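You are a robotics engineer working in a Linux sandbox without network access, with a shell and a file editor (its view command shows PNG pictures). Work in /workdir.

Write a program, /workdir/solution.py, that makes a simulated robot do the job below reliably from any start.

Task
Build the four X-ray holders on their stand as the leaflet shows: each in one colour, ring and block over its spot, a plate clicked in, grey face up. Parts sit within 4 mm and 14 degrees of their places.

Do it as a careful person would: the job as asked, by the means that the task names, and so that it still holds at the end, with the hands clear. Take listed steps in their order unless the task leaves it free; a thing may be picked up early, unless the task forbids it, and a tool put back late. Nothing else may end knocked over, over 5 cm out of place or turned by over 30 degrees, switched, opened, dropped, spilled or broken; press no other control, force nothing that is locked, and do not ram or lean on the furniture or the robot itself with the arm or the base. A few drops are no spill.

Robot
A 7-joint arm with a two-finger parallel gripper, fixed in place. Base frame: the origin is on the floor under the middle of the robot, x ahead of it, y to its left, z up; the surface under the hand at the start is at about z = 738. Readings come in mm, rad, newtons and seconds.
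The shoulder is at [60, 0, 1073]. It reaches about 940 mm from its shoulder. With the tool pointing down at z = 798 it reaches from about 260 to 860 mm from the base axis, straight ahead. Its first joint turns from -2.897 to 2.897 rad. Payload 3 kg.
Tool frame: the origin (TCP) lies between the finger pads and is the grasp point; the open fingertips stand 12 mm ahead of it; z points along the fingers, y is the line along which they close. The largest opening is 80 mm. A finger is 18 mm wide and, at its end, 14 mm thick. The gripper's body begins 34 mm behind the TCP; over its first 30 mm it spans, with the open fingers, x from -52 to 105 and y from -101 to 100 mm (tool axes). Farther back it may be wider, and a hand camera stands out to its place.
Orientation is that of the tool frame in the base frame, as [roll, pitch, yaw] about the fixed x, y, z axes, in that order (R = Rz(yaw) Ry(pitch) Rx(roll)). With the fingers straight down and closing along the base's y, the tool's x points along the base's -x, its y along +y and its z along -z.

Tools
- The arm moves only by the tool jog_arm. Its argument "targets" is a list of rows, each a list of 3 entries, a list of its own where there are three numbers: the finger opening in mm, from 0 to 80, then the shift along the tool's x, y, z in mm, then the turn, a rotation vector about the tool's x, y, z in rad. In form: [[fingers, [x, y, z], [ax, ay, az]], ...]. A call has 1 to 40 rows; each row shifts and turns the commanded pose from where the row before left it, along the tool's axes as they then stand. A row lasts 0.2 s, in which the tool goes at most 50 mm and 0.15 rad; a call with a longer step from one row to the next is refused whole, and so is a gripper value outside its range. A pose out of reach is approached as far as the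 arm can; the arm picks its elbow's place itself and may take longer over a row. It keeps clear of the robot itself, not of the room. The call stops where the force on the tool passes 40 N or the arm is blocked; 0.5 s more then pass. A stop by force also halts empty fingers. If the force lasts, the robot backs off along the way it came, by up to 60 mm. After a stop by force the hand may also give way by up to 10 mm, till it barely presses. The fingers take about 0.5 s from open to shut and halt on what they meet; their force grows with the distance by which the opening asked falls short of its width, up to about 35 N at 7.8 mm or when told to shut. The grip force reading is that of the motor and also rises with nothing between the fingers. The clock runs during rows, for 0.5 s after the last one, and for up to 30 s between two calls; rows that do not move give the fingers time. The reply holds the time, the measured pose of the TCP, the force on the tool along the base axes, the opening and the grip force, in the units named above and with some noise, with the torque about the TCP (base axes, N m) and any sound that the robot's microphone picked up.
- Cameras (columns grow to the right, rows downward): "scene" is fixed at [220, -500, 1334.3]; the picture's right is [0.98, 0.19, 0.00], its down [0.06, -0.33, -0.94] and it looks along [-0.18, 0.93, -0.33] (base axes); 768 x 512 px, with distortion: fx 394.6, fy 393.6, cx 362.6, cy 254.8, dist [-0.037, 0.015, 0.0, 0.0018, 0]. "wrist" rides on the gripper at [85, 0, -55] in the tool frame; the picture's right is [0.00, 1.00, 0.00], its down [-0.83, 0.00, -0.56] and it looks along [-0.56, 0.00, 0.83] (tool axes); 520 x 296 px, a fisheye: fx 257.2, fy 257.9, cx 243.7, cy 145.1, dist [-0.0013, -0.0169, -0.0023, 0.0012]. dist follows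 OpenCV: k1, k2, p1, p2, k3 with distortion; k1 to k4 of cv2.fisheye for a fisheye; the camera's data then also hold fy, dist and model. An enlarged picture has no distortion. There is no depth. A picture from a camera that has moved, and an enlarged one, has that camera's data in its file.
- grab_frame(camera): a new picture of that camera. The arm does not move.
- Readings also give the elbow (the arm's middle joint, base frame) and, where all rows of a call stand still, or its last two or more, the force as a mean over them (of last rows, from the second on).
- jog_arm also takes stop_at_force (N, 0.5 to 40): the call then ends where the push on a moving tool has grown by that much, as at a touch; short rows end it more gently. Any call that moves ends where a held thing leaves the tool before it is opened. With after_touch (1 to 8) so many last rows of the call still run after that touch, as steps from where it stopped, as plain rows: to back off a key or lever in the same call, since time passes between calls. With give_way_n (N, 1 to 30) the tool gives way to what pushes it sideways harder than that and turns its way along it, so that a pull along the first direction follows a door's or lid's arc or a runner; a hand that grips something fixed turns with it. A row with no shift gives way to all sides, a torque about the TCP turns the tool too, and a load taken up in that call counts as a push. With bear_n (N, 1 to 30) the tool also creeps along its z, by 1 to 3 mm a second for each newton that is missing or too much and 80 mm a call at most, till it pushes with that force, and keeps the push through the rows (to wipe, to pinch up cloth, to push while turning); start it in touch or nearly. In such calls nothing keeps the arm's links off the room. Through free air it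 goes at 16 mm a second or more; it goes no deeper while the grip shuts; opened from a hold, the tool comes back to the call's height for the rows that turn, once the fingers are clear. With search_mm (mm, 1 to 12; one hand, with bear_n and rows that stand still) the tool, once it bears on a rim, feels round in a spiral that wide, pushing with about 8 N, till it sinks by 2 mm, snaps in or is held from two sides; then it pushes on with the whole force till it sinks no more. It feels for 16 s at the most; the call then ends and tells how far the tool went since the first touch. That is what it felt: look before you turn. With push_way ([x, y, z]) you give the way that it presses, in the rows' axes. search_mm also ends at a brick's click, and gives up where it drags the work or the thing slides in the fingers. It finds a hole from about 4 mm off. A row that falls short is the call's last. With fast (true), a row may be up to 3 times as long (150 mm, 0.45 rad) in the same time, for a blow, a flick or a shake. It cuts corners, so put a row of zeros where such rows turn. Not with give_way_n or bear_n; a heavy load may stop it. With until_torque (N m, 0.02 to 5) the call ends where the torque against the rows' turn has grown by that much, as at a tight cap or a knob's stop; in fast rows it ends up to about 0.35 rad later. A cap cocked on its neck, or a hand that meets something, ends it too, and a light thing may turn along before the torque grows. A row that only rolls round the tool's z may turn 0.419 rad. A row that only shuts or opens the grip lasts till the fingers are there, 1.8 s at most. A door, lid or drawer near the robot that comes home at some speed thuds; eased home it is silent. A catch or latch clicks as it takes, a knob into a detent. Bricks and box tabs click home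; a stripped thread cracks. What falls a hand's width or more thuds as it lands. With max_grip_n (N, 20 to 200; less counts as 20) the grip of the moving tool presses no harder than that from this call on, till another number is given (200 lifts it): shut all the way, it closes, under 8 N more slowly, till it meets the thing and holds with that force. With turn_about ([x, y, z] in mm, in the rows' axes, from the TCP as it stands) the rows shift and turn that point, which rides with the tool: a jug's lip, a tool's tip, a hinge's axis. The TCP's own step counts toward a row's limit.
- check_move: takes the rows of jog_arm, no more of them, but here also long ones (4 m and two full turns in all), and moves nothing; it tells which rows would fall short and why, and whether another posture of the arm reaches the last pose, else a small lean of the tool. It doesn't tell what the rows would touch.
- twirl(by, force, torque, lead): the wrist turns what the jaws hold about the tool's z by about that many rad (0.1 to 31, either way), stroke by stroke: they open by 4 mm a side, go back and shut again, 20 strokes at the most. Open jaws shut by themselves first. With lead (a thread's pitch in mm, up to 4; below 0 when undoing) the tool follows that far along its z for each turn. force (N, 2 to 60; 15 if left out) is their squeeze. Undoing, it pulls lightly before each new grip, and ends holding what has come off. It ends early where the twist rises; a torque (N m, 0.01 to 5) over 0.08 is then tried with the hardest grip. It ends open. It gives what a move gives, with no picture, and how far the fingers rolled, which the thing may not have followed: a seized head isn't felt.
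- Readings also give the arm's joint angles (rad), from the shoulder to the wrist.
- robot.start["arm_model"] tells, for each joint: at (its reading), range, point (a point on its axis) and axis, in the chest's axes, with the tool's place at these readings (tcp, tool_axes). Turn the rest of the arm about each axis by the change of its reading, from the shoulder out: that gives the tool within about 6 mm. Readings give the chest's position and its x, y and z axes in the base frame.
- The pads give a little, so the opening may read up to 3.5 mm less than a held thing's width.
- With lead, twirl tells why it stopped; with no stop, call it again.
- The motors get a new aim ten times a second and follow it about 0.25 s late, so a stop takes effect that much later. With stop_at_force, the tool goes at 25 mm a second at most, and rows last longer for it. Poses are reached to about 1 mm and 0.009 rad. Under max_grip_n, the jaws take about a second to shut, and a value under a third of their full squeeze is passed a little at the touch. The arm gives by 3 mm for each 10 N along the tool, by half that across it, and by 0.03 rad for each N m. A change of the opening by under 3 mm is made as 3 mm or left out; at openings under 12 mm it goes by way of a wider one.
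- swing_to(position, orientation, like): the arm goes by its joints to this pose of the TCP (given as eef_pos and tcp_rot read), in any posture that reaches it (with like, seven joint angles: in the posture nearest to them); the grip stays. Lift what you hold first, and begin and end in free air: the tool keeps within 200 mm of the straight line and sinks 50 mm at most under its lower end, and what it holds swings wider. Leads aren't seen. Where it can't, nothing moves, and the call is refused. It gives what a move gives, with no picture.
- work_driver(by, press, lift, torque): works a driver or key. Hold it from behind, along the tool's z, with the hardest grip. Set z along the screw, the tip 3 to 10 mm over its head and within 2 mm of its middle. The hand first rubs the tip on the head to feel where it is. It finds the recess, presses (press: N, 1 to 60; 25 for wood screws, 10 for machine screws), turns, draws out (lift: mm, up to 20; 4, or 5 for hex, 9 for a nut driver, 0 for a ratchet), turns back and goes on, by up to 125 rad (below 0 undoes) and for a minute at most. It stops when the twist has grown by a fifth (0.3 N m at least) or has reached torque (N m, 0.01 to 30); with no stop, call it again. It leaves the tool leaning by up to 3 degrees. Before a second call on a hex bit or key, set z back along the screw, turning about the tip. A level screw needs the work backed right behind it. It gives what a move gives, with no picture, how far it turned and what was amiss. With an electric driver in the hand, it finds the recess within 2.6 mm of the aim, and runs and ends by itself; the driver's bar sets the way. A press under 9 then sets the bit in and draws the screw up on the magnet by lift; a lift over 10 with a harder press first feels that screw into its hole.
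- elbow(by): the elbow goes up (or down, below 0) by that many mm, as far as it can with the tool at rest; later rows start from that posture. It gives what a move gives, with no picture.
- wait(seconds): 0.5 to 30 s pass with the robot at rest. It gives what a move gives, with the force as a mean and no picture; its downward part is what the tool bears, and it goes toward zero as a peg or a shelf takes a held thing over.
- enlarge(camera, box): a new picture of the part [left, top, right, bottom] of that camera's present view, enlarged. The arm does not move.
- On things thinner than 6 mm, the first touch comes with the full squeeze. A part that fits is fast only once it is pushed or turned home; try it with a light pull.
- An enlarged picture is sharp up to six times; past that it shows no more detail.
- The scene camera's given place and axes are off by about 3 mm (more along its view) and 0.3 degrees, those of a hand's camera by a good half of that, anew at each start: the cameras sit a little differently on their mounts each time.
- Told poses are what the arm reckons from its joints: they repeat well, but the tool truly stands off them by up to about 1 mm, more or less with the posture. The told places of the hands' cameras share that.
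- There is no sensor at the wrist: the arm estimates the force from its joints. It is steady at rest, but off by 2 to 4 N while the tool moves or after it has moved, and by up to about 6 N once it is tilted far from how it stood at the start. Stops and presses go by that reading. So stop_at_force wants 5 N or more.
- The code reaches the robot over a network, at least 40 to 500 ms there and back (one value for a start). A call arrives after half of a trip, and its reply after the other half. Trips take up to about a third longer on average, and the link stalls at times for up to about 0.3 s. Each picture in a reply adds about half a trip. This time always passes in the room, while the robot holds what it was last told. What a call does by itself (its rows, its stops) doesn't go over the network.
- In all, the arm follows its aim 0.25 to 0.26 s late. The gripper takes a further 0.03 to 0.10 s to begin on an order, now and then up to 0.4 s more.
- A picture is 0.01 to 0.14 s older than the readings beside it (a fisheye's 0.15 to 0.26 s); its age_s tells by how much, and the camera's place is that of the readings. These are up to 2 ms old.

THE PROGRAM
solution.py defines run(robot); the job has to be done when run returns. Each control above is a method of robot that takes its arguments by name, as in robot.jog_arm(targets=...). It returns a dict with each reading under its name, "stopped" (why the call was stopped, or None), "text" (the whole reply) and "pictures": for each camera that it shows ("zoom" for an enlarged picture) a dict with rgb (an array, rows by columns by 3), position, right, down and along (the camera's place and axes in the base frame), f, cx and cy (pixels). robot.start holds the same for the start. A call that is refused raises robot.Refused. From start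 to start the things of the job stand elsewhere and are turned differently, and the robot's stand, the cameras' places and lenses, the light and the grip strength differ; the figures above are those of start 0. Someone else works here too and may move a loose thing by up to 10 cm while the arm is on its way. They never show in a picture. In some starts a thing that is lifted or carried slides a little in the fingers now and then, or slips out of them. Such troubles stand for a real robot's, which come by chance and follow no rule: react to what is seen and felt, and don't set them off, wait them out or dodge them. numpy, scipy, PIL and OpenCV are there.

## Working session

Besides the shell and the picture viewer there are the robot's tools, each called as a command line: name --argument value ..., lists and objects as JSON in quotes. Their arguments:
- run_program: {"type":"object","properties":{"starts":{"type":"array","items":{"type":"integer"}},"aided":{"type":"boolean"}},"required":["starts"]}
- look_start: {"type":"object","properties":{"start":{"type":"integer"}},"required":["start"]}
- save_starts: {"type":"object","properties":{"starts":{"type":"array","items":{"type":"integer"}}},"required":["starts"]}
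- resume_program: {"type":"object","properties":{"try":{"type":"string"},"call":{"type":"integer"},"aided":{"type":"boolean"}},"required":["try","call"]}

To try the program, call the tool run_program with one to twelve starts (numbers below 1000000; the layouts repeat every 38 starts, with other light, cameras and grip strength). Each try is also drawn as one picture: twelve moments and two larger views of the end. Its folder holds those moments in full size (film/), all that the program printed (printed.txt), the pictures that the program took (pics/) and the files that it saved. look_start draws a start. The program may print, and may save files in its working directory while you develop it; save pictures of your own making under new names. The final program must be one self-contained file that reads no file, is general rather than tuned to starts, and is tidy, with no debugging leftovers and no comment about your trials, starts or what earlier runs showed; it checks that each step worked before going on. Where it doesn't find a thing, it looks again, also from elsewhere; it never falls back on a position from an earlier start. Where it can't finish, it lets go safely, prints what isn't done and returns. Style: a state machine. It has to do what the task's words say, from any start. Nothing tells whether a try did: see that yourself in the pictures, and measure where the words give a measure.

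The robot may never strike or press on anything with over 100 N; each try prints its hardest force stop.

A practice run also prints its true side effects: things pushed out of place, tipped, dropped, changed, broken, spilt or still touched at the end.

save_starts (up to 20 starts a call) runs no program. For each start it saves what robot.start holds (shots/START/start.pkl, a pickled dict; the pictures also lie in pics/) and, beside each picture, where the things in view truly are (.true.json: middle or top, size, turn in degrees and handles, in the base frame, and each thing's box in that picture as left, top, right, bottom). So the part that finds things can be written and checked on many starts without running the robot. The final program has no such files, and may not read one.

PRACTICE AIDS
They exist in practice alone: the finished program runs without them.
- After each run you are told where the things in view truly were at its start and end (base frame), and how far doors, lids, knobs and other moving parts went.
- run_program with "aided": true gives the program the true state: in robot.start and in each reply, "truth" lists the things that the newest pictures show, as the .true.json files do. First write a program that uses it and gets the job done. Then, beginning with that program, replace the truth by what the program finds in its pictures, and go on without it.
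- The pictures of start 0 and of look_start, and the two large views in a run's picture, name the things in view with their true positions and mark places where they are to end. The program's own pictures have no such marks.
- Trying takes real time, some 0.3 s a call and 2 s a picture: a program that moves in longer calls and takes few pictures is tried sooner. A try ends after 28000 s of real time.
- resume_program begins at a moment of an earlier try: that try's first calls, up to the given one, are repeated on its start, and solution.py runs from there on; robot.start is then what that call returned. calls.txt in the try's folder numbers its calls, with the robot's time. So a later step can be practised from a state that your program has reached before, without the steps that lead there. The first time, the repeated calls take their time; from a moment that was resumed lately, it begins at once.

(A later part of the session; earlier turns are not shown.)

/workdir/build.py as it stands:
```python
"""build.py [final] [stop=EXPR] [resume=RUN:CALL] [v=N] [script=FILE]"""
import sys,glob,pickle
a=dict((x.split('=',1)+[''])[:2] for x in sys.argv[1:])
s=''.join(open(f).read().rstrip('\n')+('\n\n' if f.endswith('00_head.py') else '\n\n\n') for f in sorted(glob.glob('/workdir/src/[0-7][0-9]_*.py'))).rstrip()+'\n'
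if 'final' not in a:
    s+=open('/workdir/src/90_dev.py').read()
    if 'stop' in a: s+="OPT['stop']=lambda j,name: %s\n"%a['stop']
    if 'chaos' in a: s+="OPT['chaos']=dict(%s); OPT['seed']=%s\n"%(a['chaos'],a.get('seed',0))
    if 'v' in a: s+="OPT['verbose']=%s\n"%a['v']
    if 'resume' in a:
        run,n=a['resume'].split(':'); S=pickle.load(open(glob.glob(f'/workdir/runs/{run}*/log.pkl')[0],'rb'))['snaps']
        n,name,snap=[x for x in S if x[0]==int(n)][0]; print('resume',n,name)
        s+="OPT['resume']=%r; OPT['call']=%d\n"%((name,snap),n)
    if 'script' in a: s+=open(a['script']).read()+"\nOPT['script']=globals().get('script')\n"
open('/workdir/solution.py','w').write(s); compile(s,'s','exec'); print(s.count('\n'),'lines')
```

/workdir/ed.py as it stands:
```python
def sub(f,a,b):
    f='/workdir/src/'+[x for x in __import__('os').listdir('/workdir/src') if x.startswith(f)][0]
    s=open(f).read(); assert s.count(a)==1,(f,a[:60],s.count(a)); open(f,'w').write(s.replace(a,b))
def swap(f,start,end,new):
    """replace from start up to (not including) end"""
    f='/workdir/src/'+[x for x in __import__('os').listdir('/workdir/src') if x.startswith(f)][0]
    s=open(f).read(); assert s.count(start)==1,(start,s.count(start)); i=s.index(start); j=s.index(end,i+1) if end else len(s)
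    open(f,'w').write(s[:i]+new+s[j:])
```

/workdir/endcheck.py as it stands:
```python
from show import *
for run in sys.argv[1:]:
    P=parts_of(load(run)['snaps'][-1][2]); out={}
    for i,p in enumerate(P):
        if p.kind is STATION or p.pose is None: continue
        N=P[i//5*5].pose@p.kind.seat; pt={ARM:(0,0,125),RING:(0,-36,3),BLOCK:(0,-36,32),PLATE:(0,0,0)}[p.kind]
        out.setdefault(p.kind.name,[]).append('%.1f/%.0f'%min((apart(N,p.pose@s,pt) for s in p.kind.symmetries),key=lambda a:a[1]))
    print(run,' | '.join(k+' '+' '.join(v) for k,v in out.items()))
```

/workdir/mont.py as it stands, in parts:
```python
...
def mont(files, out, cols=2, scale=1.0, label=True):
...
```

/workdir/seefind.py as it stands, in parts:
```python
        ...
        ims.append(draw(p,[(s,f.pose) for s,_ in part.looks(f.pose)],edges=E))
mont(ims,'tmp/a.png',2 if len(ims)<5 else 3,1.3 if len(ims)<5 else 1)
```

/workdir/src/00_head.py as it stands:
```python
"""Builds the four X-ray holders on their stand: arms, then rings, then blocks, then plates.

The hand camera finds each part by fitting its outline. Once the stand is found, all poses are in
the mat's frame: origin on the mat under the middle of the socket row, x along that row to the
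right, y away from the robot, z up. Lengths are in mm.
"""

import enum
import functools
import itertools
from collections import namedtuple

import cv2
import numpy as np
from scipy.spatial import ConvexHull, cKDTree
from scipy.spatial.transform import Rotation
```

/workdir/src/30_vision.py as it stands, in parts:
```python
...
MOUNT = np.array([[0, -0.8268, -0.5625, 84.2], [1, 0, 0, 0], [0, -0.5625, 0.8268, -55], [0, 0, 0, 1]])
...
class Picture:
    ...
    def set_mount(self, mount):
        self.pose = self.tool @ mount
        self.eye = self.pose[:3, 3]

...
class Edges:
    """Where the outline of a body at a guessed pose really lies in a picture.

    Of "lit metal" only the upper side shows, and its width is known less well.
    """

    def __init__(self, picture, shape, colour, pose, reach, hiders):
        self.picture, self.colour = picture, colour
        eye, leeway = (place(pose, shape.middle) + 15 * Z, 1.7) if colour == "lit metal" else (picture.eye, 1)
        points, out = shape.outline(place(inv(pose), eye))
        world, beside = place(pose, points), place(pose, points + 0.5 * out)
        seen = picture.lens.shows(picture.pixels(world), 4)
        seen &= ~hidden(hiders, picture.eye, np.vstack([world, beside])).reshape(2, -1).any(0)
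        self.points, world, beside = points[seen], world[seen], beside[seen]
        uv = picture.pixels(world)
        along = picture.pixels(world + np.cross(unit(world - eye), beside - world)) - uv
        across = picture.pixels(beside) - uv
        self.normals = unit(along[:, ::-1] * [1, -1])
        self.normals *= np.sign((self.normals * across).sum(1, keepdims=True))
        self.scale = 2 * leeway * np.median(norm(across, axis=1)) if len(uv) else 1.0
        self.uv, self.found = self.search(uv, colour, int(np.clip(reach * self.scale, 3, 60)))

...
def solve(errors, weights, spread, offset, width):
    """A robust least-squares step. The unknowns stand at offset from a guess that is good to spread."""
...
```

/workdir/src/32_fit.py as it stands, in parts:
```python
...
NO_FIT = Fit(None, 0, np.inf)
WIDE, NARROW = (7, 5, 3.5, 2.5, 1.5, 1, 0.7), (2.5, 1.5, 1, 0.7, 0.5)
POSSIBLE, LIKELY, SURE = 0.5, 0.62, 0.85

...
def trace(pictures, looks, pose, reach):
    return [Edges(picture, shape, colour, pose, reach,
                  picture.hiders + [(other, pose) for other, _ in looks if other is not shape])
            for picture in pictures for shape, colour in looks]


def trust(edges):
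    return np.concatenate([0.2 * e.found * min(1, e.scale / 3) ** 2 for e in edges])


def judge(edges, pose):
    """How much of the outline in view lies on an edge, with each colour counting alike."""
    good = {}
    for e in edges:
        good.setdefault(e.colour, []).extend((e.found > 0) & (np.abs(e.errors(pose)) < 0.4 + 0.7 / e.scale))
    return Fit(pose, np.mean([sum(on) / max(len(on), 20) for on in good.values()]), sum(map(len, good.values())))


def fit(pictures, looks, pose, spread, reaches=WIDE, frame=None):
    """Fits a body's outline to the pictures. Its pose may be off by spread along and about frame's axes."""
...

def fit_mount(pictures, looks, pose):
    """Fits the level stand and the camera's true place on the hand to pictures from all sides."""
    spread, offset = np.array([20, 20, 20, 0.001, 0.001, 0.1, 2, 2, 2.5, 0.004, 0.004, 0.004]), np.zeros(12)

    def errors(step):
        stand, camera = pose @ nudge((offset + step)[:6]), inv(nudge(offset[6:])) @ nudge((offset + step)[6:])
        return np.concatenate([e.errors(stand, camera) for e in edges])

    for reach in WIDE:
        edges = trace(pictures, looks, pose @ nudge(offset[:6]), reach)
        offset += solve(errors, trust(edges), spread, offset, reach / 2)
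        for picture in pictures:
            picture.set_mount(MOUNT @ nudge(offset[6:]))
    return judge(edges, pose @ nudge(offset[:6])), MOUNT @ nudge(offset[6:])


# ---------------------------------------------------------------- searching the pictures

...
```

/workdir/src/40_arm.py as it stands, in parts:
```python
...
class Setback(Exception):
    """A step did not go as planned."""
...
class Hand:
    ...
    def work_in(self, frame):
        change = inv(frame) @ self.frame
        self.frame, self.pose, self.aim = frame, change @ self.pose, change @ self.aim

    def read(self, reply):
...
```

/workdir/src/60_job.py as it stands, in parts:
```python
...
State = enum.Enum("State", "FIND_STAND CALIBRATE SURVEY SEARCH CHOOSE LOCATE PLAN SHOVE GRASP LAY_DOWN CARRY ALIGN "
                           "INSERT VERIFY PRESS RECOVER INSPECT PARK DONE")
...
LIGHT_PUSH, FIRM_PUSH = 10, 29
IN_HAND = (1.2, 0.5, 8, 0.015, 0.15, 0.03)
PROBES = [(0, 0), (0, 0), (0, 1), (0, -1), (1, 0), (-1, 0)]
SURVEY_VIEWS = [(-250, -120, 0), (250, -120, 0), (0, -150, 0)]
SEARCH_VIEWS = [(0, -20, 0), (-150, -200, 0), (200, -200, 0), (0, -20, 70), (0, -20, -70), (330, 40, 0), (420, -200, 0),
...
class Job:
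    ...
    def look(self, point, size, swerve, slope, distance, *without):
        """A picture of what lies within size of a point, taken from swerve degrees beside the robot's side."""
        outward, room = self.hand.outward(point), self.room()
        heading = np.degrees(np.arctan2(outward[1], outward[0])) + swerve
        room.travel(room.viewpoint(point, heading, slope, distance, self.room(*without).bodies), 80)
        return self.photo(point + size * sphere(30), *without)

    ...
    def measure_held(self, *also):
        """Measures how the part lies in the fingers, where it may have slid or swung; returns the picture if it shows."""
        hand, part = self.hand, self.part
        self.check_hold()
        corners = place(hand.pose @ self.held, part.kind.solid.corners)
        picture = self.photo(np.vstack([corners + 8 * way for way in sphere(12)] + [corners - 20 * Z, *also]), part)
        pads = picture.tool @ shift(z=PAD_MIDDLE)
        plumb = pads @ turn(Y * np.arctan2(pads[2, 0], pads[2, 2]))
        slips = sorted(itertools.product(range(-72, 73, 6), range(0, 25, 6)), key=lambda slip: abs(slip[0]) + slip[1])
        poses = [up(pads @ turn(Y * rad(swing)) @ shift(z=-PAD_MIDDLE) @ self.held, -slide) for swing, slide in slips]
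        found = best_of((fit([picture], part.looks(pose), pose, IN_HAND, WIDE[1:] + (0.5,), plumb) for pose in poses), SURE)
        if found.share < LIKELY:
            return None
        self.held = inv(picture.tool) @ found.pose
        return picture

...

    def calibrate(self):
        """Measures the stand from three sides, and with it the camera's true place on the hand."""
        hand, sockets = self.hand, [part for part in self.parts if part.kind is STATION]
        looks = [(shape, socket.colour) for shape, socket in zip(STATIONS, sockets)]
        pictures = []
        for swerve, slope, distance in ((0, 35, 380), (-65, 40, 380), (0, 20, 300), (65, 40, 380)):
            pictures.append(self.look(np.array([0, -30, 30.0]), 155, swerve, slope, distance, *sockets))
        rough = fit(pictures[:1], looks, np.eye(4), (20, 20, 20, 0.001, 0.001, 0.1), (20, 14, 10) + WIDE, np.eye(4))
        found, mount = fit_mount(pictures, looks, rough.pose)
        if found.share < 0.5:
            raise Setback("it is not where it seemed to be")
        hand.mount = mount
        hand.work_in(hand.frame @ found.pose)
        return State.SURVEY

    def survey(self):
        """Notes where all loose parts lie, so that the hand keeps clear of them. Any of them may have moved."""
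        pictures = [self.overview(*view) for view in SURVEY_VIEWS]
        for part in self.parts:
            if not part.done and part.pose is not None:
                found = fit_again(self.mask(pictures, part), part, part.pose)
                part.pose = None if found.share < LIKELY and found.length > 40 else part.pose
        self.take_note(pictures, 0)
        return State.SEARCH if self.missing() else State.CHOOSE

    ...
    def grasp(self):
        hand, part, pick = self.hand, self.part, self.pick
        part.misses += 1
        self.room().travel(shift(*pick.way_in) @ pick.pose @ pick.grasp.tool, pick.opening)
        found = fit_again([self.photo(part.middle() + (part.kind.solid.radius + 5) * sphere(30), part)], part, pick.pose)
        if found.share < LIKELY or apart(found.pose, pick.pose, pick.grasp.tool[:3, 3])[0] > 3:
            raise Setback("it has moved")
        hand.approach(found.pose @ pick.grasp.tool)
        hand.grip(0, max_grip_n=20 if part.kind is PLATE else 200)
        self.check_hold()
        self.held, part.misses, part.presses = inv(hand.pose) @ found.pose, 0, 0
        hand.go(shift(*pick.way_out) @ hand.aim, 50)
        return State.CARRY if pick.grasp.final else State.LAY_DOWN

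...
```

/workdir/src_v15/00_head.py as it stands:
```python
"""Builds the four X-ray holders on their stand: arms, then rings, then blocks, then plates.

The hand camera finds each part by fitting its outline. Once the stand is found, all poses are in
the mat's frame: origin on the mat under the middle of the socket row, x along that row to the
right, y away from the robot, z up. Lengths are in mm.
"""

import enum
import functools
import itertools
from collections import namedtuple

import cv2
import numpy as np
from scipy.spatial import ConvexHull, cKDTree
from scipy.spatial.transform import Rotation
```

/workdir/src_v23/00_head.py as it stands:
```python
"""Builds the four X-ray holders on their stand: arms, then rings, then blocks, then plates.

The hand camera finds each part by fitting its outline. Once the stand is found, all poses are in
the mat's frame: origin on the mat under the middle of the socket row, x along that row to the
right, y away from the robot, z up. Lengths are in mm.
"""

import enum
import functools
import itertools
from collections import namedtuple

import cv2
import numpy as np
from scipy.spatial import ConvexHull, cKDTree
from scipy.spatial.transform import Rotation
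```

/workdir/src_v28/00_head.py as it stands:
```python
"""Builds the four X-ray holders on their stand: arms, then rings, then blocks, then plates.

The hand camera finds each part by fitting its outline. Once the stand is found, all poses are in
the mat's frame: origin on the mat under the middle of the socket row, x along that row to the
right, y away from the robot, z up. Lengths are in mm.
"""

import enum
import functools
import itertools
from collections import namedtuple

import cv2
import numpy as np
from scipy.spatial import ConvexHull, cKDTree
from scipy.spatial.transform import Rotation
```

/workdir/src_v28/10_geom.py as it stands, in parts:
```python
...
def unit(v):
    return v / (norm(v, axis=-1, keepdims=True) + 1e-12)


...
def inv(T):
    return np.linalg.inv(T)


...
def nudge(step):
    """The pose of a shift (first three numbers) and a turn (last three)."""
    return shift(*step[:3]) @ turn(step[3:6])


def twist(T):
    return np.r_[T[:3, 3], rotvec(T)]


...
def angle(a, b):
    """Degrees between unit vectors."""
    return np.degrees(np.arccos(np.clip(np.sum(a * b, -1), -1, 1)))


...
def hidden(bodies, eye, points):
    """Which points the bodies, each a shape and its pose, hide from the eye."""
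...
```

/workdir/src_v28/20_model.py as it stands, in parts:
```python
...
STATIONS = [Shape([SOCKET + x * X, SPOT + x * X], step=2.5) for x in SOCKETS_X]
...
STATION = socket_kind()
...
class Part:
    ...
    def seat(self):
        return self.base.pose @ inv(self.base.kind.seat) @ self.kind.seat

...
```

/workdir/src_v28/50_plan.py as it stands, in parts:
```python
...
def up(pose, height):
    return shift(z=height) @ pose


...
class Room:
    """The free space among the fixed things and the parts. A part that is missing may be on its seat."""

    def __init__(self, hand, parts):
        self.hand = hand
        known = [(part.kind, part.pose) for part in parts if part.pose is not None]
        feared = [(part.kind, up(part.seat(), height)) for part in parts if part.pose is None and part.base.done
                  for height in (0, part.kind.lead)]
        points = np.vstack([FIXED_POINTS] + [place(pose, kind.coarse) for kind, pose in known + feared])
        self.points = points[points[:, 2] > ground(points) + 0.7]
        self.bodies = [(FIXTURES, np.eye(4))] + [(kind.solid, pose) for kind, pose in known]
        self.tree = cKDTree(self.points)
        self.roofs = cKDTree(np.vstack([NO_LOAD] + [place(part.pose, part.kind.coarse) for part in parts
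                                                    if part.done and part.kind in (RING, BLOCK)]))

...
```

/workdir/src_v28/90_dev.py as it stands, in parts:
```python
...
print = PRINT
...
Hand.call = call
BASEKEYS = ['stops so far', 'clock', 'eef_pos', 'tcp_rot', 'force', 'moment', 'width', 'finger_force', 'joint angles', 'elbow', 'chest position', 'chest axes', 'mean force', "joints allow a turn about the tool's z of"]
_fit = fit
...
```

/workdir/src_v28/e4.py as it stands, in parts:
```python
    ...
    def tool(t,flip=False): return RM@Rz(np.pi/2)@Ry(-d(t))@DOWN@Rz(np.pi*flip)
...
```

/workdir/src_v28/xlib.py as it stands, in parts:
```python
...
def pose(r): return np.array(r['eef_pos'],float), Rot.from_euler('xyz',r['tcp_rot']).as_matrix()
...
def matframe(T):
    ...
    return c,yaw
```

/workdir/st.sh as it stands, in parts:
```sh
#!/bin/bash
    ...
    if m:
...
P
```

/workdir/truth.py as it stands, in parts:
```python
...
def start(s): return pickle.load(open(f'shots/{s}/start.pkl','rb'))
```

```bash
cd /workdir && cat > tmp/e.py <<'E'
from ed import *
sub('32','''(2.5, 1.5, 1, 0.7, 0.5)
''','''(3.5, 2.5, 1.5, 1, 0.7, 0.5)
POSTURE_ERROR = (2.5, 2.5, 2, 0.005, 0.005, 0.005)
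''')
sub('60','IN_HAND, WIDE[1:] + (0.5,), plumb','IN_HAND, (5,) + NARROW, plumb')
sub('60','IN_HAND = (1.2, 0.5, 8,','IN_HAND = (1.5, 1.2, 8,')
sub('30','''        seen &= ~hidden(hiders''','''        seen &= colour != "light" or angle(unit(eye - pose[:3, 3]), pose[:3, 2]) < 78
        seen &= ~hidden(hiders''')
sub('30','''    Of "lit metal" only the upper side shows, and its width is known less well.
''','''    A "light" face doesn't show edge-on. Of "lit metal" only the upper side shows, and its width is known less well.
''')
E
./py tmp/e.py; ./py tmp/d9.py 025_start6 025_start7 025_start8 025_start9 028_start13 028_start14 028_start15 028_start16 028_start17 028_start18 028_start19; ./py tmp/d9.py 029_start52 029_start54
```

```text
('base', 'arm') 87 med 1.00 low 0.86@t9:50 0.86@t9:29 0.87@t9:43 0.91@t8:42 0.91@18:50 1.00@t7:43 1.00@19:40 | moves 1.1@t9:49 1.1@t6:42 1.0@t9:35 1.0@t6:43 1.0@t9:42
('base', 'block') 88 med 0.58 low 0.00@13:99 0.00@13:100 0.37@t8:126 0.37@16:104 0.38@t8:92 0.41@t7:97 0.42@19:91 | moves 0.7@13:114 0.7@19:120 0.5@17:88 0.3@t7:116 0.3@14:107
('base', 'plate') 88 med 0.98 low 0.95@t8:153 0.95@t6:141 0.95@15:145 0.95@19:127 0.95@15:124 0.95@t6:155 0.95@t7:143 | moves 0.9@t6:148 0.9@t6:149 0.6@16:149 0.6@15:124 0.6@17:124
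('base', 'ring') 89 med 0.87 low 0.50@13:71 0.58@19:59 0.63@t7:68 0.64@t6:82 0.64@t6:83 0.68@16:90 0.74@t7:69 | moves 1.2@19:77 1.2@19:78 1.2@19:85 1.0@19:84 0.9@14:74
('grasp', 'arm') 44 med 0.97 low 0.85@t7:34 0.87@t6:48 0.90@19:31 0.90@t8:48 0.91@t7:48 0.92@17:41 0.92@17:48 | moves 0.6@t8:41 0.6@t8:34 0.4@14:41 0.4@16:41 0.4@13:34
('grasp', 'block') 55 med 0.99 low 0.72@t6:110 0.82@17:101 0.89@t9:124 0.89@18:120 0.90@13:112 0.90@15:116 0.91@13:87 | moves 1.2@t9:124 1.1@18:120 1.1@19:112 1.0@t8:91 1.0@19:99
('grasp', 'plate') 44 med 1.00 low 1.00@19:126 1.00@13:133 1.00@16:134 1.00@15:137 1.00@14:144 1.00@13:119 1.00@t8:145 | moves 0.7@t9:138 0.5@t7:128 0.5@t9:131 0.5@t6:140 0.5@t6:147
('grasp', 'ring') 68 med 0.98 low 0.00@t9:62 0.02@t7:62 0.82@18:84 0.82@14:55 0.83@13:55 0.92@14:87 0.92@16:55 | moves 1.1@t6:88 1.0@19:76 1.0@t9:89 0.8@t6:66 0.8@t8:62
('held', 'arm') 87 med 0.97 low 0.44@19:53 0.92@15:35 0.92@19:32 0.92@t7:49 0.92@15:28 0.92@14:42 0.92@13:29 | moves 1.1@18:42 0.2@t6:42 0.2@t6:49 0.2@16:35 0.1@14:43
('held', 'block') 88 med 0.98 low 0.88@14:106 0.89@19:120 0.89@14:107 0.89@19:121 0.91@17:110 0.92@14:124 0.93@t6:119 | moves 0.8@t6:111 0.5@19:91 0.4@t6:112 0.3@15:117 0.3@16:96
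('held', 'plate') 88 med 1.00 low 1.00@13:135 1.00@t7:151 1.00@t8:133 1.00@t8:147 1.00@13:121 1.00@t6:149 1.00@19:151 | moves 0.4@15:145 0.2@17:116 0.2@18:149 0.1@18:135 0.1@14:138
('held', 'ring') 89 med 0.93 low 0.72@17:71 0.73@17:70 0.73@14:74 0.79@t7:86 0.82@19:77 0.82@19:78 0.82@t7:87 | moves 1.1@14:74 0.2@15:85 0.2@t7:56 0.2@t7:86 0.2@17:70
('base', 'arm') 14 med 1.00 low 1.00@54:29 1.00@54:36 1.00@54:50 1.00@52:55 1.00@52:41 1.00@52:48 1.00@52:54 | moves 0.8@54:49 0.6@54:42 0.6@54:35 0.6@54:28 0.5@52:47
('base', 'block') 15 med 0.51 low 0.41@52:244 0.42@54:123 0.43@52:197 0.47@52:196 0.48@54:97 0.48@54:124 0.50@54:96 | moves 0.1@52:157 0.0@52:158 0.0@52:181 0.0@52:182 0.0@52:196
('base', 'plate') 20 med 0.96 low 0.81@52:275 0.88@52:253 0.89@52:252 0.90@52:251 0.91@52:276 0.93@52:274 0.94@52:267 | moves 2.0@52:276 1.3@52:274 1.0@52:289 0.6@52:253 0.5@54:171
('base', 'ring') 16 med 0.89 low 0.77@54:83 0.83@52:116 0.84@52:80 0.86@54:82 0.87@52:106 0.88@52:79 0.89@52:87 | moves 0.8@52:86 0.6@52:117 0.5@54:60 0.4@52:79 0.2@54:72
('grasp', 'arm') 9 med 0.97 low 0.89@54:41 0.91@52:53 0.94@54:48 0.96@54:27 0.97@52:27 0.97@52:60 0.97@52:46 | moves 0.8@52:39 0.5@52:46 0.4@52:60 0.4@54:34 0.3@52:27
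('grasp', 'block') 29 med 0.97 low 0.75@52:163 0.81@52:215 0.81@52:221 0.82@52:166 0.84@52:169 0.85@52:229 0.85@52:218 | moves 2.7@52:163 2.6@52:229 2.5@52:169 2.4@52:191 2.4@52:205
('grasp', 'plate') 12 med 1.00 low 0.75@52:295 1.00@54:163 1.00@52:250 1.00@52:305 1.00@52:266 1.00@52:288 1.00@52:273 | moves 0.8@52:309 0.6@52:259 0.4@54:155 0.4@54:170 0.4@54:148
('grasp', 'ring') 15 med 0.97 low 0.84@52:74 0.85@52:111 0.89@54:55 0.95@52:85 0.96@54:59 0.96@52:92 0.97@54:66 | moves 1.8@52:78 1.2@52:115 1.1@52:85 0.7@52:96 0.6@52:104
('held', 'arm') 14 med 0.97 low 0.85@52:47 0.92@54:28 0.94@54:29 0.95@54:35 0.95@52:54 0.96@52:48 0.96@54:49 | moves 0.3@52:54 0.2@52:47 0.1@52:55 0.1@54:35 0.1@54:42
('held', 'block') 15 med 0.99 low 0.96@52:182 0.97@52:181 0.97@52:245 0.98@52:158 0.98@54:131 0.99@54:130 0.99@52:157 | moves 0.5@52:244 0.4@54:96 0.3@52:245 0.3@52:237 0.2@52:157
('held', 'plate') 20 med 1.00 low 0.00@52:276 0.00@52:252 0.00@52:275 0.00@52:253 1.00@52:261 1.00@54:150 1.00@52:311 | moves 5.2@52:253 1.0@52:251 1.0@52:274 0.8@52:289 0.3@54:171
('held', 'ring') 16 med 0.92 low 0.86@54:71 0.87@54:72 0.89@52:86 0.90@52:80 0.91@52:87 0.91@54:89 0.92@52:79 | moves 0.4@54:71 0.3@54:82 0.3@52:86 0.2@52:79 0.2@52:116
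```

```bash
cd /workdir && cat > tmp/e.py <<'E'
from ed import *
swap('32','def fit_mount(','# ------','''def fit_mount(pictures, looks):
    """Fits the level stand, near the origin, and the camera's true place on the hand to pictures from all sides."""
    spread, offset = np.array([20, 20, 20, 0.001, 0.001, 0.1, 5, 5, 8, 0.01, 0.01, 0.01]), np.zeros(12)

    def errors(step):
        stand, camera = nudge((offset + step)[:6]), inv(nudge(offset[6:])) @ nudge((offset + step)[6:])
        return np.concatenate([e.errors(stand, camera) for e in edges])

    for reach in WIDEST:
        edges = trace(pictures, looks, nudge(offset[:6]), reach)
        offset += solve(errors, trust(edges), spread, offset, reach / 2)
        for picture in pictures:
            picture.set_mount(MOUNT @ nudge(offset[6:]))
    return judge(edges, nudge(offset[:6])), MOUNT @ nudge(offset[6:])


''')
swap('32','WIDE, NARROW =','POSTURE_ERROR =','''NARROW, WIDE = (3.5, 2.5, 1.5, 1, 0.7, 0.5), (7, 5, 3.5, 2.5, 1.5, 1, 0.7)
WIDEST = (20, 14, 10) + WIDE
''')
swap('60','    def calibrate(self):','    def survey(self):','''    def calibrate(self):
        """Measures both ends of the stand from three sides, and with it the camera's true place on the hand."""
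        hand, sockets = self.hand, [part for part in self.parts if part.kind is STATION]
        looks = [(shape, socket.colour) for shape, socket in zip(STATIONS, sockets)]

        def pictures(views):
            return [self.look(np.array([x, -28, 30.0]), *view, *sockets) for x, *view in views]

        def adopt(found):
            if found.share < POSSIBLE:
                raise Setback("it is not where it seemed to be")
            hand.work_in(hand.frame @ found.pose)

        adopt(fit(pictures(STAND_VIEWS[:1]), looks, np.eye(4), (20, 20, 20, 0.001, 0.001, 0.1), WIDEST, np.eye(4)))
        stand, mount = fit_mount(pictures(STAND_VIEWS), looks)
        adopt(stand)
        hand.mount = mount
        return State.SURVEY

''')
sub('60','SURVEY_VIEWS = [','''STAND_VIEWS = [(0, 155, 0, 35, 380), (-78, 85, -75, 55, 220), (78, 85, -75, 55, 220), (78, 85, 0, 12, 220),
               (-78, 85, 0, 12, 220), (-78, 85, 75, 55, 220), (78, 85, 75, 55, 220)]
SURVEY_VIEWS = [''')
sub('60','pick.grasp.tool[:3, 3])[0] > 3:','pick.grasp.tool[:3, 3])[0] > 4:')
sub('50','A part that is missing may be on its seat."""','A missing part may be on its seat, or still in store."""')
sub('50','''        feared = [(part.kind, up(part.seat(), height)) for part in parts if part.pose is None and part.base.done
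                  for height in (0, part.kind.lead)]''','''        feared = [(part.kind, pose) for part in parts if part.pose is None and part.base.done
                  for pose in [part.seat(), up(part.seat(), part.kind.lead)] + part.kind.stores * (part.tries == 0)]''')
E
./py tmp/e.py; python3 build.py; grep -n "fit_mount" *.py | grep -v solution
```

```text
1841 lines
```

run_program --starts '[52,47]' --aided true

```text
start 52: the program ran to its end; ended at 1338 s after 882 calls; force stops 0; side effects: none; picture: runs/030_start52/film.png
truly, at the start (base frame, mm): teal collared arm middle [674.0, 11.0, 805.0], turned -91.0 degrees; teal aiming ring middle [850.0, -314.0, 751.0], turned -165.0 degrees; teal holder block middle [580.0, -314.0, 749.0], turned -112.0 degrees; orange collared arm middle [599.0, 13.0, 805.0], turned -91.0 degrees; orange aiming ring middle [794.0, 259.0, 752.0], turned -91.0 degrees; orange holder block middle [645.0, -233.0, 749.0], turned 70.0 degrees; purple collared arm middle [676.0, 76.0, 805.0], turned -91.0 degrees; purple aiming ring middle [766.0, -432.0, 742.0], turned 83.0 degrees; purple holder block middle [698.0, 192.0, 760.0], turned 24.0 degrees; green collared arm middle [601.0, 78.0, 805.0], turned -91.0 degrees; green aiming ring middle [792.0, 167.0, 752.0], turned -91.0 degrees; green holder block middle [622.0, 228.0, 749.0], turned 12.0 degrees; sleeved plate middle [672.0, -79.0, 753.0], turned -91.0 degrees; sleeved plate middle [592.0, -77.0, 753.0], turned -91.0 degrees; sleeved plate middle [671.0, -154.0, 753.0], turned -91.0 degrees; sleeved plate middle [591.0, -152.0, 753.0], turned -91.0 degrees
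truly, at the end (base frame, mm): teal collared arm middle [808.0, 76.0, 819.0], turned -91.0 degrees; teal aiming ring middle [778.0, 77.0, 817.0], turned -91.0 degrees; teal holder block middle [780.0, 77.0, 877.0], turned -91.0 degrees; orange collared arm middle [807.0, -3.0, 819.0], turned -91.0 degrees; orange aiming ring middle [776.0, -2.0, 817.0], turned -91.0 degrees; orange holder block middle [778.0, -3.0, 877.0], turned -91.0 degrees; purple collared arm middle [805.0, -81.0, 819.0], turned -91.0 degrees; purple aiming ring middle [774.0, -80.0, 817.0], turned -91.0 degrees; purple holder block middle [777.0, -80.0, 877.0], turned -91.0 degrees; green collared arm middle [803.0, -159.0, 819.0], turned -91.0 degrees; green aiming ring middle [773.0, -159.0, 817.0], turned -91.0 degrees; green holder block middle [775.0, -160.0, 877.0], turned -91.0 degrees; sleeved plate middle [767.0, -80.0, 893.0], turned -91.0 degrees; sleeved plate middle [771.0, 78.0, 893.0], turned -91.0 degrees; sleeved plate middle [766.0, -159.0, 893.0], turned -91.0 degrees; sleeved plate middle [769.0, -3.0, 893.0], turned -91.0 degrees
GRASP, the orange holder's ring: the arm stopped on its way
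CARRY, the orange holder's ring: the arm stopped on its way
CARRY, the teal holder's ring: the arm stopped on its way
GRASP, the green holder's block: the arm stopped on its way
CARRY, the green holder's block: the arm stopped on its way
All four holders are built.

start 47: the program ran to its end; ended at 943 s after 699 calls; force stops 0; side effects: none; picture: runs/030_start47/film.png
truly, at the start (base frame, mm): teal collared arm middle [454.0, 404.0, 809.0], turned -41.0 degrees; teal aiming ring middle [723.0, 319.0, 756.0], turned -41.0 degrees; teal holder block middle [833.0, 174.0, 743.0], turned -12.0 degrees; orange collared arm middle [404.0, 348.0, 809.0], turned -41.0 degrees; orange aiming ring middle [342.0, 655.0, 756.0], turned -41.0 degrees; orange holder block middle [637.0, 226.0, 771.0], turned -41.0 degrees; purple collared arm middle [405.0, 447.0, 809.0], turned -41.0 degrees; purple aiming ring middle [601.0, 105.0, 756.0], turned -105.0 degrees; purple holder block middle [251.0, 534.0, 753.0], turned -77.0 degrees; green collared arm middle [355.0, 391.0, 809.0], turned -41.0 degrees; green aiming ring middle [411.0, 594.0, 756.0], turned -41.0 degrees; green holder block middle [226.0, 440.0, 753.0], turned 8.0 degrees; sleeved plate middle [521.0, 344.0, 757.0], turned -41.0 degrees; sleeved plate middle [468.0, 285.0, 757.0], turned -41.0 degrees; sleeved plate middle [577.0, 295.0, 757.0], turned -41.0 degrees; sleeved plate middle [524.0, 235.0, 757.0], turned -41.0 degrees
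truly, at the end (base frame, mm): teal collared arm middle [491.0, 548.0, 823.0], turned -42.0 degrees; teal aiming ring middle [471.0, 525.0, 821.0], turned -42.0 degrees; teal holder block middle [472.0, 527.0, 881.0], turned -42.0 degrees; orange collared arm middle [550.0, 496.0, 823.0], turned -41.0 degrees; orange aiming ring middle [529.0, 474.0, 821.0], turned -41.0 degrees; orange holder block middle [531.0, 475.0, 881.0], turned -41.0 degrees; purple collared arm middle [608.0, 445.0, 823.0], turned -41.0 degrees; purple aiming ring middle [588.0, 422.0, 821.0], turned -41.0 degrees; purple holder block middle [589.0, 423.0, 881.0], turned -41.0 degrees; green collared arm middle [667.0, 393.0, 823.0], turned -42.0 degrees; green aiming ring middle [646.0, 370.0, 821.0], turned -42.0 degrees; green holder block middle [648.0, 372.0, 881.0], turned -42.0 degrees; sleeved plate middle [583.0, 416.0, 897.0], turned -41.0 degrees; sleeved plate middle [466.0, 520.0, 897.0], turned -41.0 degrees; sleeved plate middle [641.0, 365.0, 897.0], turned -42.0 degrees; sleeved plate middle [524.0, 468.0, 897.0], turned -42.0 degrees
All four holders are built.
```

```bash
cd /workdir; ./st.sh 030_start52; ./st.sh 030_start47; grep -h "left the tool" runs/0[23]*/detail.txt | cut -c1-170; for r in runs/030*; do echo -n "$r "; tail -1 $r/detail.txt | cut -c1-200 | tr '\n' ' '; python3 - $r <<'P'
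import re,sys,numpy as np
t=open(sys.argv[1]+'/detail.txt').read()
d=[np.array(a.split(),float)-np.array(b.split(),float) for a,b in re.findall(r"TRUTH \[([^\]]*)\] tilt \S+ mine \[([^\]]*)\]",t)]
print('truth-mine',np.median(d,0).round(1))
P
done; ./py endcheck.py 030_start52 030_start47; ./py tmp/d4.py 030_start52 030_start47; grep "held vs" runs/030_start52/detail.txt | cut -c1-60
```

```text
None None #0: FIND_STAND CALIBRATE SURVEY
green arm #85: ok; orange arm #118: ok; purple arm #151: ok; teal arm #184: ok; purple ring #217: relay ok
green ring #271: relay ok
orange ring #326: LOCATE PLAN GRASP <<the arm stopped on its way>> RECOVER LOCATE SURVEY LOCATE PLAN GRASP CARRY <<the arm stopped on its way>> RECOVER LOCATE SURVEY ok
teal ring #428: relay LOCATE PLAN GRASP CARRY <<the arm stopped on its way>> RECOVER LOCATE SURVEY ok
teal block #516: ok; green block #549: LOCATE PLAN GRASP <<the arm stopped on its way>> RECOVER LOCATE SURVEY LOCATE PLAN GRASP CARRY <<the arm stopped on its way>> RECOVER LOCATE SURVEY ok
orange block #643: ok; purple block #677: ok; teal plate #711: ok; orange plate #748: ok; purple plate #784: ok; green plate #820: ok INSPECT PARK <<All four holders are built.>>

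None None #0: FIND_STAND CALIBRATE SURVEY
orange arm #85: ok; green arm #118: ok; purple arm #151: ok; teal arm #184: ok; purple ring #217: ok; green ring #250: relay ok
orange ring #305: ok; teal ring #338: relay ok
green block #393: ok; purple block #427: ok; orange block #460: ok; teal block #493: ok; teal plate #526: ok; orange plate #563: ok; purple plate #599: ok; green plate #637: ok INSPECT PARK <<All four holders are built.>>
    #182 swing_to t301.0 at [-264.2 -189.9   56.8] F[ 1.1 -0.6 -0.4] w0.0 the held thing left the tool; the commanded pose is now the measured one ['stopped: the held thi
    #199 jog_arm t331.7 at [-263.3 -183.3   61.8] F[-0.  -1.2 -0.4] w0.0 stopped in row 4: the held thing left the tool; the commanded pose is now the measured one ['stop
    #239 jog_arm t402.9 at [-278.  -149.8   59.7] F[ 0.4 -1.6 -1.9] w0.0 stopped in row 4: the held thing left the tool; the commanded pose is now the measured one ['stop
    #425 jog_arm t644.0 at [ 288.8 -195.6  200.3] F[0.3 0.9 2.8] w0.0 stopped in row 5: the held thing left the tool; the commanded pose is now the measured one ['stopped
    #678 jog_arm t1033.8 at [-181.1 -201.2   54. ] F[1.9 1.1 0.3] w0.0 stopped in row 4: the held thing left the tool; the commanded pose is now the measured one ['stoppe
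    #405 jog_arm t689.5 at [-215.5  -42.8   56.4] F[-0.8 -0.2  1. ] w0.0 stopped in row 2: the held thing left the tool; the commanded pose is now the measured one 
    #663 jog_arm t1131.0 at [ 235.3 -211.4  194.5] F[-0.1  1.5  1. ] w0.0 stopped in row 4: the held thing left the tool; the commanded pose is now the measured one 
    #584 jog_arm t947.0 at [ 188.  -177.3   64. ] F[1.2 0.8 0.6] w0.0 stopped in row 1: the held thing left the tool; the commanded pose is now the measured one 
    #615 jog_arm t998.4 at [ 216.7 -211.9  180.3] F[ 1.1 -1.2  1.2] w0.0 stopped in row 3: the held thing left the tool; the commanded pose is now the measured one 
    #1014 swing_to t1627.1 at [ 115.6 -132.6  180.4] F[ 1.7 -0.5  0.1] w14.2 the held thing left the tool; the commanded pose is now the measured one ['heard: thud']
    #339 jog_arm t530.2 at [-298.5   11.2   53.3] F[-1.3 -0.8  0.3] w0.0 stopped in row 4: the held thing left the tool; the commanded pose is now the measured one 
    #378 jog_arm t596.3 at [-299.1   10.9  167.8] F[0.3 0.2 0.5] w0.0 stopped in row 4: the held thing left the tool; the commanded pose is now the measured one ['heard: 
    #466 jog_arm t732.8 at [232.4 -28.  174.7] F[-0.8  1.4 -0.1] w0.0 stopped in row 4: the held thing left the tool; the commanded pose is now the measured one 
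    #562 jog_arm t877.9 at [-285.3 -194.5   61.4] F[-0.8  0.3 -1. ] w0.0 stopped in row 4: the held thing left the tool; the commanded pose is now the measured one 
    #593 jog_arm t929.2 at [-286.4 -194.4  175.9] F[-0.6  1.  -0.4] w0.0 stopped in row 4: the held thing left the tool; the commanded pose is now the measured one 
runs/030_start47 frame [580.1047, 470.0633, 747.7862, -0.0001, 0.0, -0.7256] mount [0.0373, 0.2378, 1.088, -0.0042, -0.0001, -0.0011] truth-mine [-1.  -0.2 -1. ]
runs/030_start52 frame [805.4682, -39.5702, 742.1237, 0.0, 0.0001, -1.5887] mount [1.5177, -0.8333, -5.7464, 0.0019, 0.0038, -0.0036] truth-mine [2.  0.7 0.7]
030_start52 arm 1.3/0 0.7/0 0.5/0 1.3/1 | ring 2.1/2 1.7/2 1.9/2 1.7/2 | block 3.2/2 2.3/2 2.2/2 2.5/2 | plate 3.1/2 2.2/2 2.1/2 2.5/2
030_start47 arm 0.8/0 0.6/0 0.8/0 0.5/0 | ring 2.2/2 2.2/2 1.8/2 2.1/2 | block 2.7/2 2.5/2 2.4/2 2.6/2 | plate 2.7/3 2.5/3 2.4/2 2.6/2
('ALIGN', 'arm', 'arm') 16 med 0.98 0.91/n180@52:32 0.92/n178@47:46 0.95/n178@47:39 0.95/n181@52:33
('ALIGN', 'arm', 'socket') 16 med 1.0 1.00/n50@52:33 1.00/n52@52:40 1.00/n54@47:40 1.00/n54@47:47
('ALIGN', 'block', 'arm') 16 med 0.68 0.40/n66@52:126 0.44/n55@47:97 0.44/n72@47:96 0.44/n79@52:156
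('ALIGN', 'block', 'block') 16 med 0.98 0.88/n245@52:150 0.90/n244@52:149 0.96/n230@52:127 0.97/n230@47:103
('ALIGN', 'plate', 'block') 16 med 0.97 0.95/n82@47:146 0.95/n148@52:177 0.95/n153@47:124 0.95/n153@47:138
('ALIGN', 'plate', 'plate') 16 med 1.0 1.00/n154@47:124 1.00/n154@47:125 1.00/n154@47:131 1.00/n154@47:132
('ALIGN', 'ring', 'arm') 16 med 0.86 0.46/n72@47:79 0.70/n158@47:60 0.70/n162@52:64 0.75/n158@47:71
('ALIGN', 'ring', 'ring') 16 med 0.95 0.86/n182@52:100 0.90/n190@52:76 0.91/n182@52:101 0.93/n190@52:75
('GRASP', 'arm', 'arm') 8 med 0.95 0.90/n163@52:38 0.94/n172@47:38 0.94/n172@52:52 0.95/n172@47:45
('GRASP', 'block', 'block') 10 med 0.99 0.82/n252@47:116 0.95/n248@52:155 0.96/n242@52:125 0.97/n246@52:162
('GRASP', 'plate', 'plate') 8 med 1.0 1.00/n154@47:123 1.00/n154@47:130 1.00/n154@47:137 1.00/n154@47:144
('GRASP', 'ring', 'ring') 16 med 0.99 0.87/n191@52:59 0.93/n218@47:59 0.94/n137@52:106 0.96/n219@47:70
('INSPECT', '', 'arm') 16 med 0.81 0.53/n106@52:195 0.69/n105@47:155 0.80/n106@52:197 0.80/n107@52:201
('INSPECT', '', 'block') 16 med 0.91 0.86/n239@52:199 0.89/n244@47:155 0.89/n246@52:201 0.90/n239@52:195
('INSPECT', '', 'plate') 16 med 1.0 1.00/n308@47:149 1.00/n308@47:151 1.00/n308@47:153 1.00/n308@47:155
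('INSPECT', '', 'ring') 16 med 0.93 0.88/n413@47:155 0.89/n415@52:199 0.90/n413@52:201 0.90/n414@47:153
('VERIFY', 'arm', 'arm') 16 med 0.91 0.87/n311@47:48 0.88/n312@47:41 0.88/n312@52:55 0.90/n312@52:41
('VERIFY', 'block', 'arm') 16 med 0.78 0.62/n105@52:128 0.65/n100@47:98 0.75/n107@47:105 0.77/n107@52:158
('VERIFY', 'block', 'block') 16 med 0.96 0.89/n400@52:165 0.90/n397@52:158 0.90/n403@52:128 0.94/n411@47:98
('VERIFY', 'block', 'ring') 16 med 0.93 0.91/n414@47:98 0.92/n416@52:165 0.93/n413@47:119 0.93/n413@52:158
('VERIFY', 'plate', 'arm') 16 med 0.81 0.52/n105@52:172 0.74/n106@52:179 0.77/n107@47:140 0.80/n108@52:193
('VERIFY', 'plate', 'block') 16 med 0.9 0.85/n235@52:179 0.87/n239@52:172 0.87/n245@52:193 0.88/n238@52:186
('VERIFY', 'plate', 'plate') 16 med 1.0 1.00/n308@47:126 1.00/n308@47:133 1.00/n308@47:140 1.00/n308@47:147
('VERIFY', 'plate', 'ring') 16 med 0.92 0.90/n412@47:147 0.90/n414@52:193 0.92/n413@52:172 0.92/n416@52:186
('VERIFY', 'ring', 'arm') 16 med 0.85 0.76/n193@47:62 0.78/n191@47:91 0.81/n194@52:121 0.82/n196@47:73
('VERIFY', 'ring', 'ring') 16 med 0.95 0.94/n415@47:73 0.95/n414@47:80 0.95/n414@52:77 0.95/n414@52:121
    held vs grasp [-0.62  0.69 -0.13] r[ 0.  -0.2  0.1] seat
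    held vs grasp [-0.62 -0.88 -0.28] r[-0.6 -0.2  0.2] seat
    held vs grasp [-0.57  1.31 -0.58] r[ 0.6 -0.2  0.1] seat
    held vs grasp [-0.62  1.61 -1.43] r[ 0.8 -0.2 -0.1] seat
    held vs grasp [-0.61  0.25 -1.14] r[-0.3 -0.1 -0.4] seat
    held vs grasp [-0.1  -0.29 -0.62] r[-0.4  0.3 -0.5] seat
    held vs grasp [-0.17  0.46 -0.76] r[-0.3 -0.3 -0.5] seat
    held vs grasp [-0.36  0.35 -1.08] r[-0.4 -0.1 -0.3] seat
    held vs grasp [-0.83 -0.06 -0.76] r[-0.5 -0.2  1.1] seat
    held vs grasp [-0.97  0.49  1.09] r[ 0.1 -0.1  0.3] seat
    held vs grasp [-0.94 -0.37 -0.17] r[ 0.1 -0.1  0.3] seat
    held vs grasp [-1.15 -0.23 -1.73] r[ 0.4  0.4 -0.1] seat
    held vs grasp [-1.06  0.16 -0.33] r[-0.2 -0.   0.1] seat
    held vs grasp [-1.08 -0.04 -0.46] r[ 0.5 -0.1  0.4] seat
    held vs grasp [-1.04 -0.44 -0.3 ] r[-0.3 -0.1  0.5] seat
    held vs grasp [-1.06  0.42 -0.87] r[0.3 0.1 0.3] seat [1
```

save_starts --starts '[76,77,78,79,80,81,82,83,84,85,86,87,88,89,90,91,92,93,94,95]'

```text
shots/76: start.pkl, pics/000_scene.true.json, pics/000_wrist.true.json
shots/77: start.pkl, pics/000_scene.true.json, pics/000_wrist.true.json
shots/78: start.pkl, pics/000_scene.true.json, pics/000_wrist.true.json
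shots/79: start.pkl, pics/000_scene.true.json, pics/000_wrist.true.json
shots/80: start.pkl, pics/000_scene.true.json, pics/000_wrist.true.json
shots/81: start.pkl, pics/000_scene.true.json, pics/000_wrist.true.json
shots/82: start.pkl, pics/000_scene.true.json, pics/000_wrist.true.json
shots/83: start.pkl, pics/000_scene.true.json, pics/000_wrist.true.json
shots/84: start.pkl, pics/000_scene.true.json, pics/000_wrist.true.json
shots/85: start.pkl, pics/000_scene.true.json, pics/000_wrist.true.json
shots/86: start.pkl, pics/000_scene.true.json, pics/000_wrist.true.json
shots/87: start.pkl, pics/000_scene.true.json, pics/000_wrist.true.json
shots/88: start.pkl, pics/000_scene.true.json, pics/000_wrist.true.json
shots/89: start.pkl, pics/000_scene.true.json, pics/000_wrist.true.json
shots/90: start.pkl, pics/000_scene.true.json, pics/000_wrist.true.json
shots/91: start.pkl, pics/000_scene.true.json, pics/000_wrist.true.json
shots/92: start.pkl, pics/000_scene.true.json, pics/000_wrist.true.json
shots/93: start.pkl, pics/000_scene.true.json, pics/000_wrist.true.json
shots/94: start.pkl, pics/000_scene.true.json, pics/000_wrist.true.json
shots/95: start.pkl, pics/000_scene.true.json, pics/000_wrist.true.json
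```

```bash
cd /workdir && ls shots | sort -n | tr '\n' ' '; cat dev.py | head -40
```

```text
0 1 2 3 4 5 6 7 8 9 10 11 12 13 14 15 16 17 18 19 76 77 78 79 80 81 82 83 84 85 86 87 88 89 90 91 92 93 94 95 exec(open('/workdir/src/xlib.py').read()); exec(open('/workdir/src/xkin.py').read())
from truth import *
from mont import mont
np.set_printoptions(suppress=True,linewidth=160,precision=2)
def ray(c,u,v):
    d=c['along']+c['right']*(u-c['cx'])/c['f']+c['down']*(v-c['cy'])/c['f']; return d/np.linalg.norm(d)
def tri(obs):
    A=np.zeros((3,3)); b=np.zeros(3)
    for c,u,v in obs:
        d=ray(c,u,v); M=np.eye(3)-np.outer(d,d); A+=M; b+=M@c['position']
    return np.linalg.solve(A,b)
def sorted_truth(s):
    order=json.load(open(f'shots/{s}/pics/000_scene.true.json'))['things']; return order
```

```bash
cd /workdir && cat truth.py; cat > tmp/s1.py <<'E'
from dev2 import *
import sys
ims=[]
for s in map(int,sys.argv[1:]):
    S=start(s)
    try: m=matframe(s)
    except Exception as e: m=str(e)
    rgb=S['pictures']['wrist']['rgb']; g=rgb[rgb.max(2)>3]
    print(s,np.round(S['eef_pos']),np.round(S['tcp_rot'],2),np.round(S['chest position']),'mat',m if isinstance(m,str) else [np.round(x,2) for x in m][:2] if not isinstance(m,np.ndarray) else twist(m),'rgb',np.percentile(g,85,axis=0),S['pictures']['wrist']['f'],rgb.shape)
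    im=rgb[::-1,::-1,::-1].copy(); cv2.putText(im,str(s),(4,20),0,0.8,(0,0,255),2); ims.append(im)
mont(ims,'tmp/a.png',4,0.7)
E
./py tmp/s1.py $(seq 76 95)
```

```text
import json,pickle,numpy as np
def truth(s):
    out=[]
    for c in ('scene','wrist'):
        for t in json.load(open(f'shots/{s}/pics/000_{c}.true.json'))['things']:
            if not any(o['name']==t['name'] and o['centre']==t['centre'] for o in out): out.append(t)
    return out
def start(s): return pickle.load(open(f'shots/{s}/start.pkl','rb'))
76 [407. 288. 992.] [-3.14  0.   -3.14] [  -0.   -0. 1073.] mat 'int' object is not iterable rgb [162. 165. 159.] 257.2 (296, 520, 3)
77 [ 398.  100. 1086.] [-3.14  0.    3.14] [  -0.    0. 1073.] mat 'int' object is not iterable rgb [169. 172. 170.] 257.2 (296, 520, 3)
78 [  86.  388. 1082.] [3.14 0.   3.14] [   0.    0. 1073.] mat 'int' object is not iterable rgb [144. 148. 142.] 257.2 (296, 520, 3)
79 [ 463.  231. 1056.] [3.14 0.   3.14] [   0.    0. 1073.] mat 'int' object is not iterable rgb [240. 233. 221.] 257.2 (296, 520, 3)
80 [ 154.  359. 1036.] [-3.14  0.   -3.14] [  -0.    0. 1073.] mat 'int' object is not iterable rgb [192. 193. 187.] 257.2 (296, 520, 3)
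81 [510. 229. 994.] [-3.14 -0.   -3.14] [   0.    0. 1073.] mat 'int' object is not iterable rgb [168. 175. 177.] 257.2 (296, 520, 3)
82 [ 385.  406. 1064.] [-3.14  0.    3.14] [  -0.    0. 1073.] mat 'int' object is not iterable rgb [191. 195. 192.] 257.2 (296, 520, 3)
83 [ 403.  389. 1034.] [-3.14  0.    3.14] [  -0.   -0. 1073.] mat 'int' object is not iterable rgb [171. 186. 189.] 257.2 (296, 520, 3)
84 [ 360.  428. 1087.] [3.14 0.   3.14] [  -0.    0. 1073.] mat 'int' object is not iterable rgb [177. 181. 180.] 257.2 (296, 520, 3)
85 [ 387.  222. 1047.] [-3.14  0.    3.14] [   0.   -0. 1073.] mat 'int' object is not iterable rgb [171. 181. 181.] 257.2 (296, 520, 3)
86 [ 376.  387. 1072.] [-3.14  0.   -3.14] [  -0.   -0. 1073.] mat 'int' object is not iterable rgb [152. 161. 162.] 257.2 (296, 520, 3)
87 [ 379.  395. 1068.] [-3.14 -0.    3.14] [   0.   -0. 1073.] mat 'int' object is not iterable rgb [225. 222. 214.] 257.2 (296, 520, 3)
88 [ 354.  332. 1081.] [ 3.14 -0.    3.14] [  -0.   -0. 1073.] mat 'int' object is not iterable rgb [150. 163. 170.] 257.2 (296, 520, 3)
89 [ 369.   84. 1105.] [3.14 0.   3.14] [  -0.    0. 1073.] mat 'int' object is not iterable rgb [184. 189. 182.] 257.2 (296, 520, 3)
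90 [ 489.  127. 1025.] [ 3.14  0.   -3.14] [   0.   -0. 1073.] mat 'int' object is not iterable rgb [156. 164. 166.] 257.2 (296, 520, 3)
91 [ 311.  466. 1086.] [-3.14  0.    3.14] [  -0.    0. 1073.] mat 'int' object is not iterable rgb [135. 147. 153.] 257.2 (296, 520, 3)
92 [ 407.  385. 1025.] [-3.14  0.   -3.14] [   0.    0. 1073.] mat 'int' object is not iterable rgb [179. 180. 167.] 257.2 (296, 520, 3)
93 [ 456.  275. 1024.] [3.14 0.   3.14] [   0.   -0. 1073.] mat 'int' object is not iterable rgb [188. 194. 190.] 257.2 (296, 520, 3)
94 [ 413.  378. 1016.] [ 3.14  0.   -3.14] [   0.   -0. 1073.] mat 'int' object is not iterable rgb [173. 176. 171.] 257.2 (296, 520, 3)
95 [ 103.  409. 1078.] [-3.14  0.    3.14] [   0.   -0. 1073.] mat 'int' object is not iterable rgb [222. 232. 226.] 257.2 (296, 520, 3)
```

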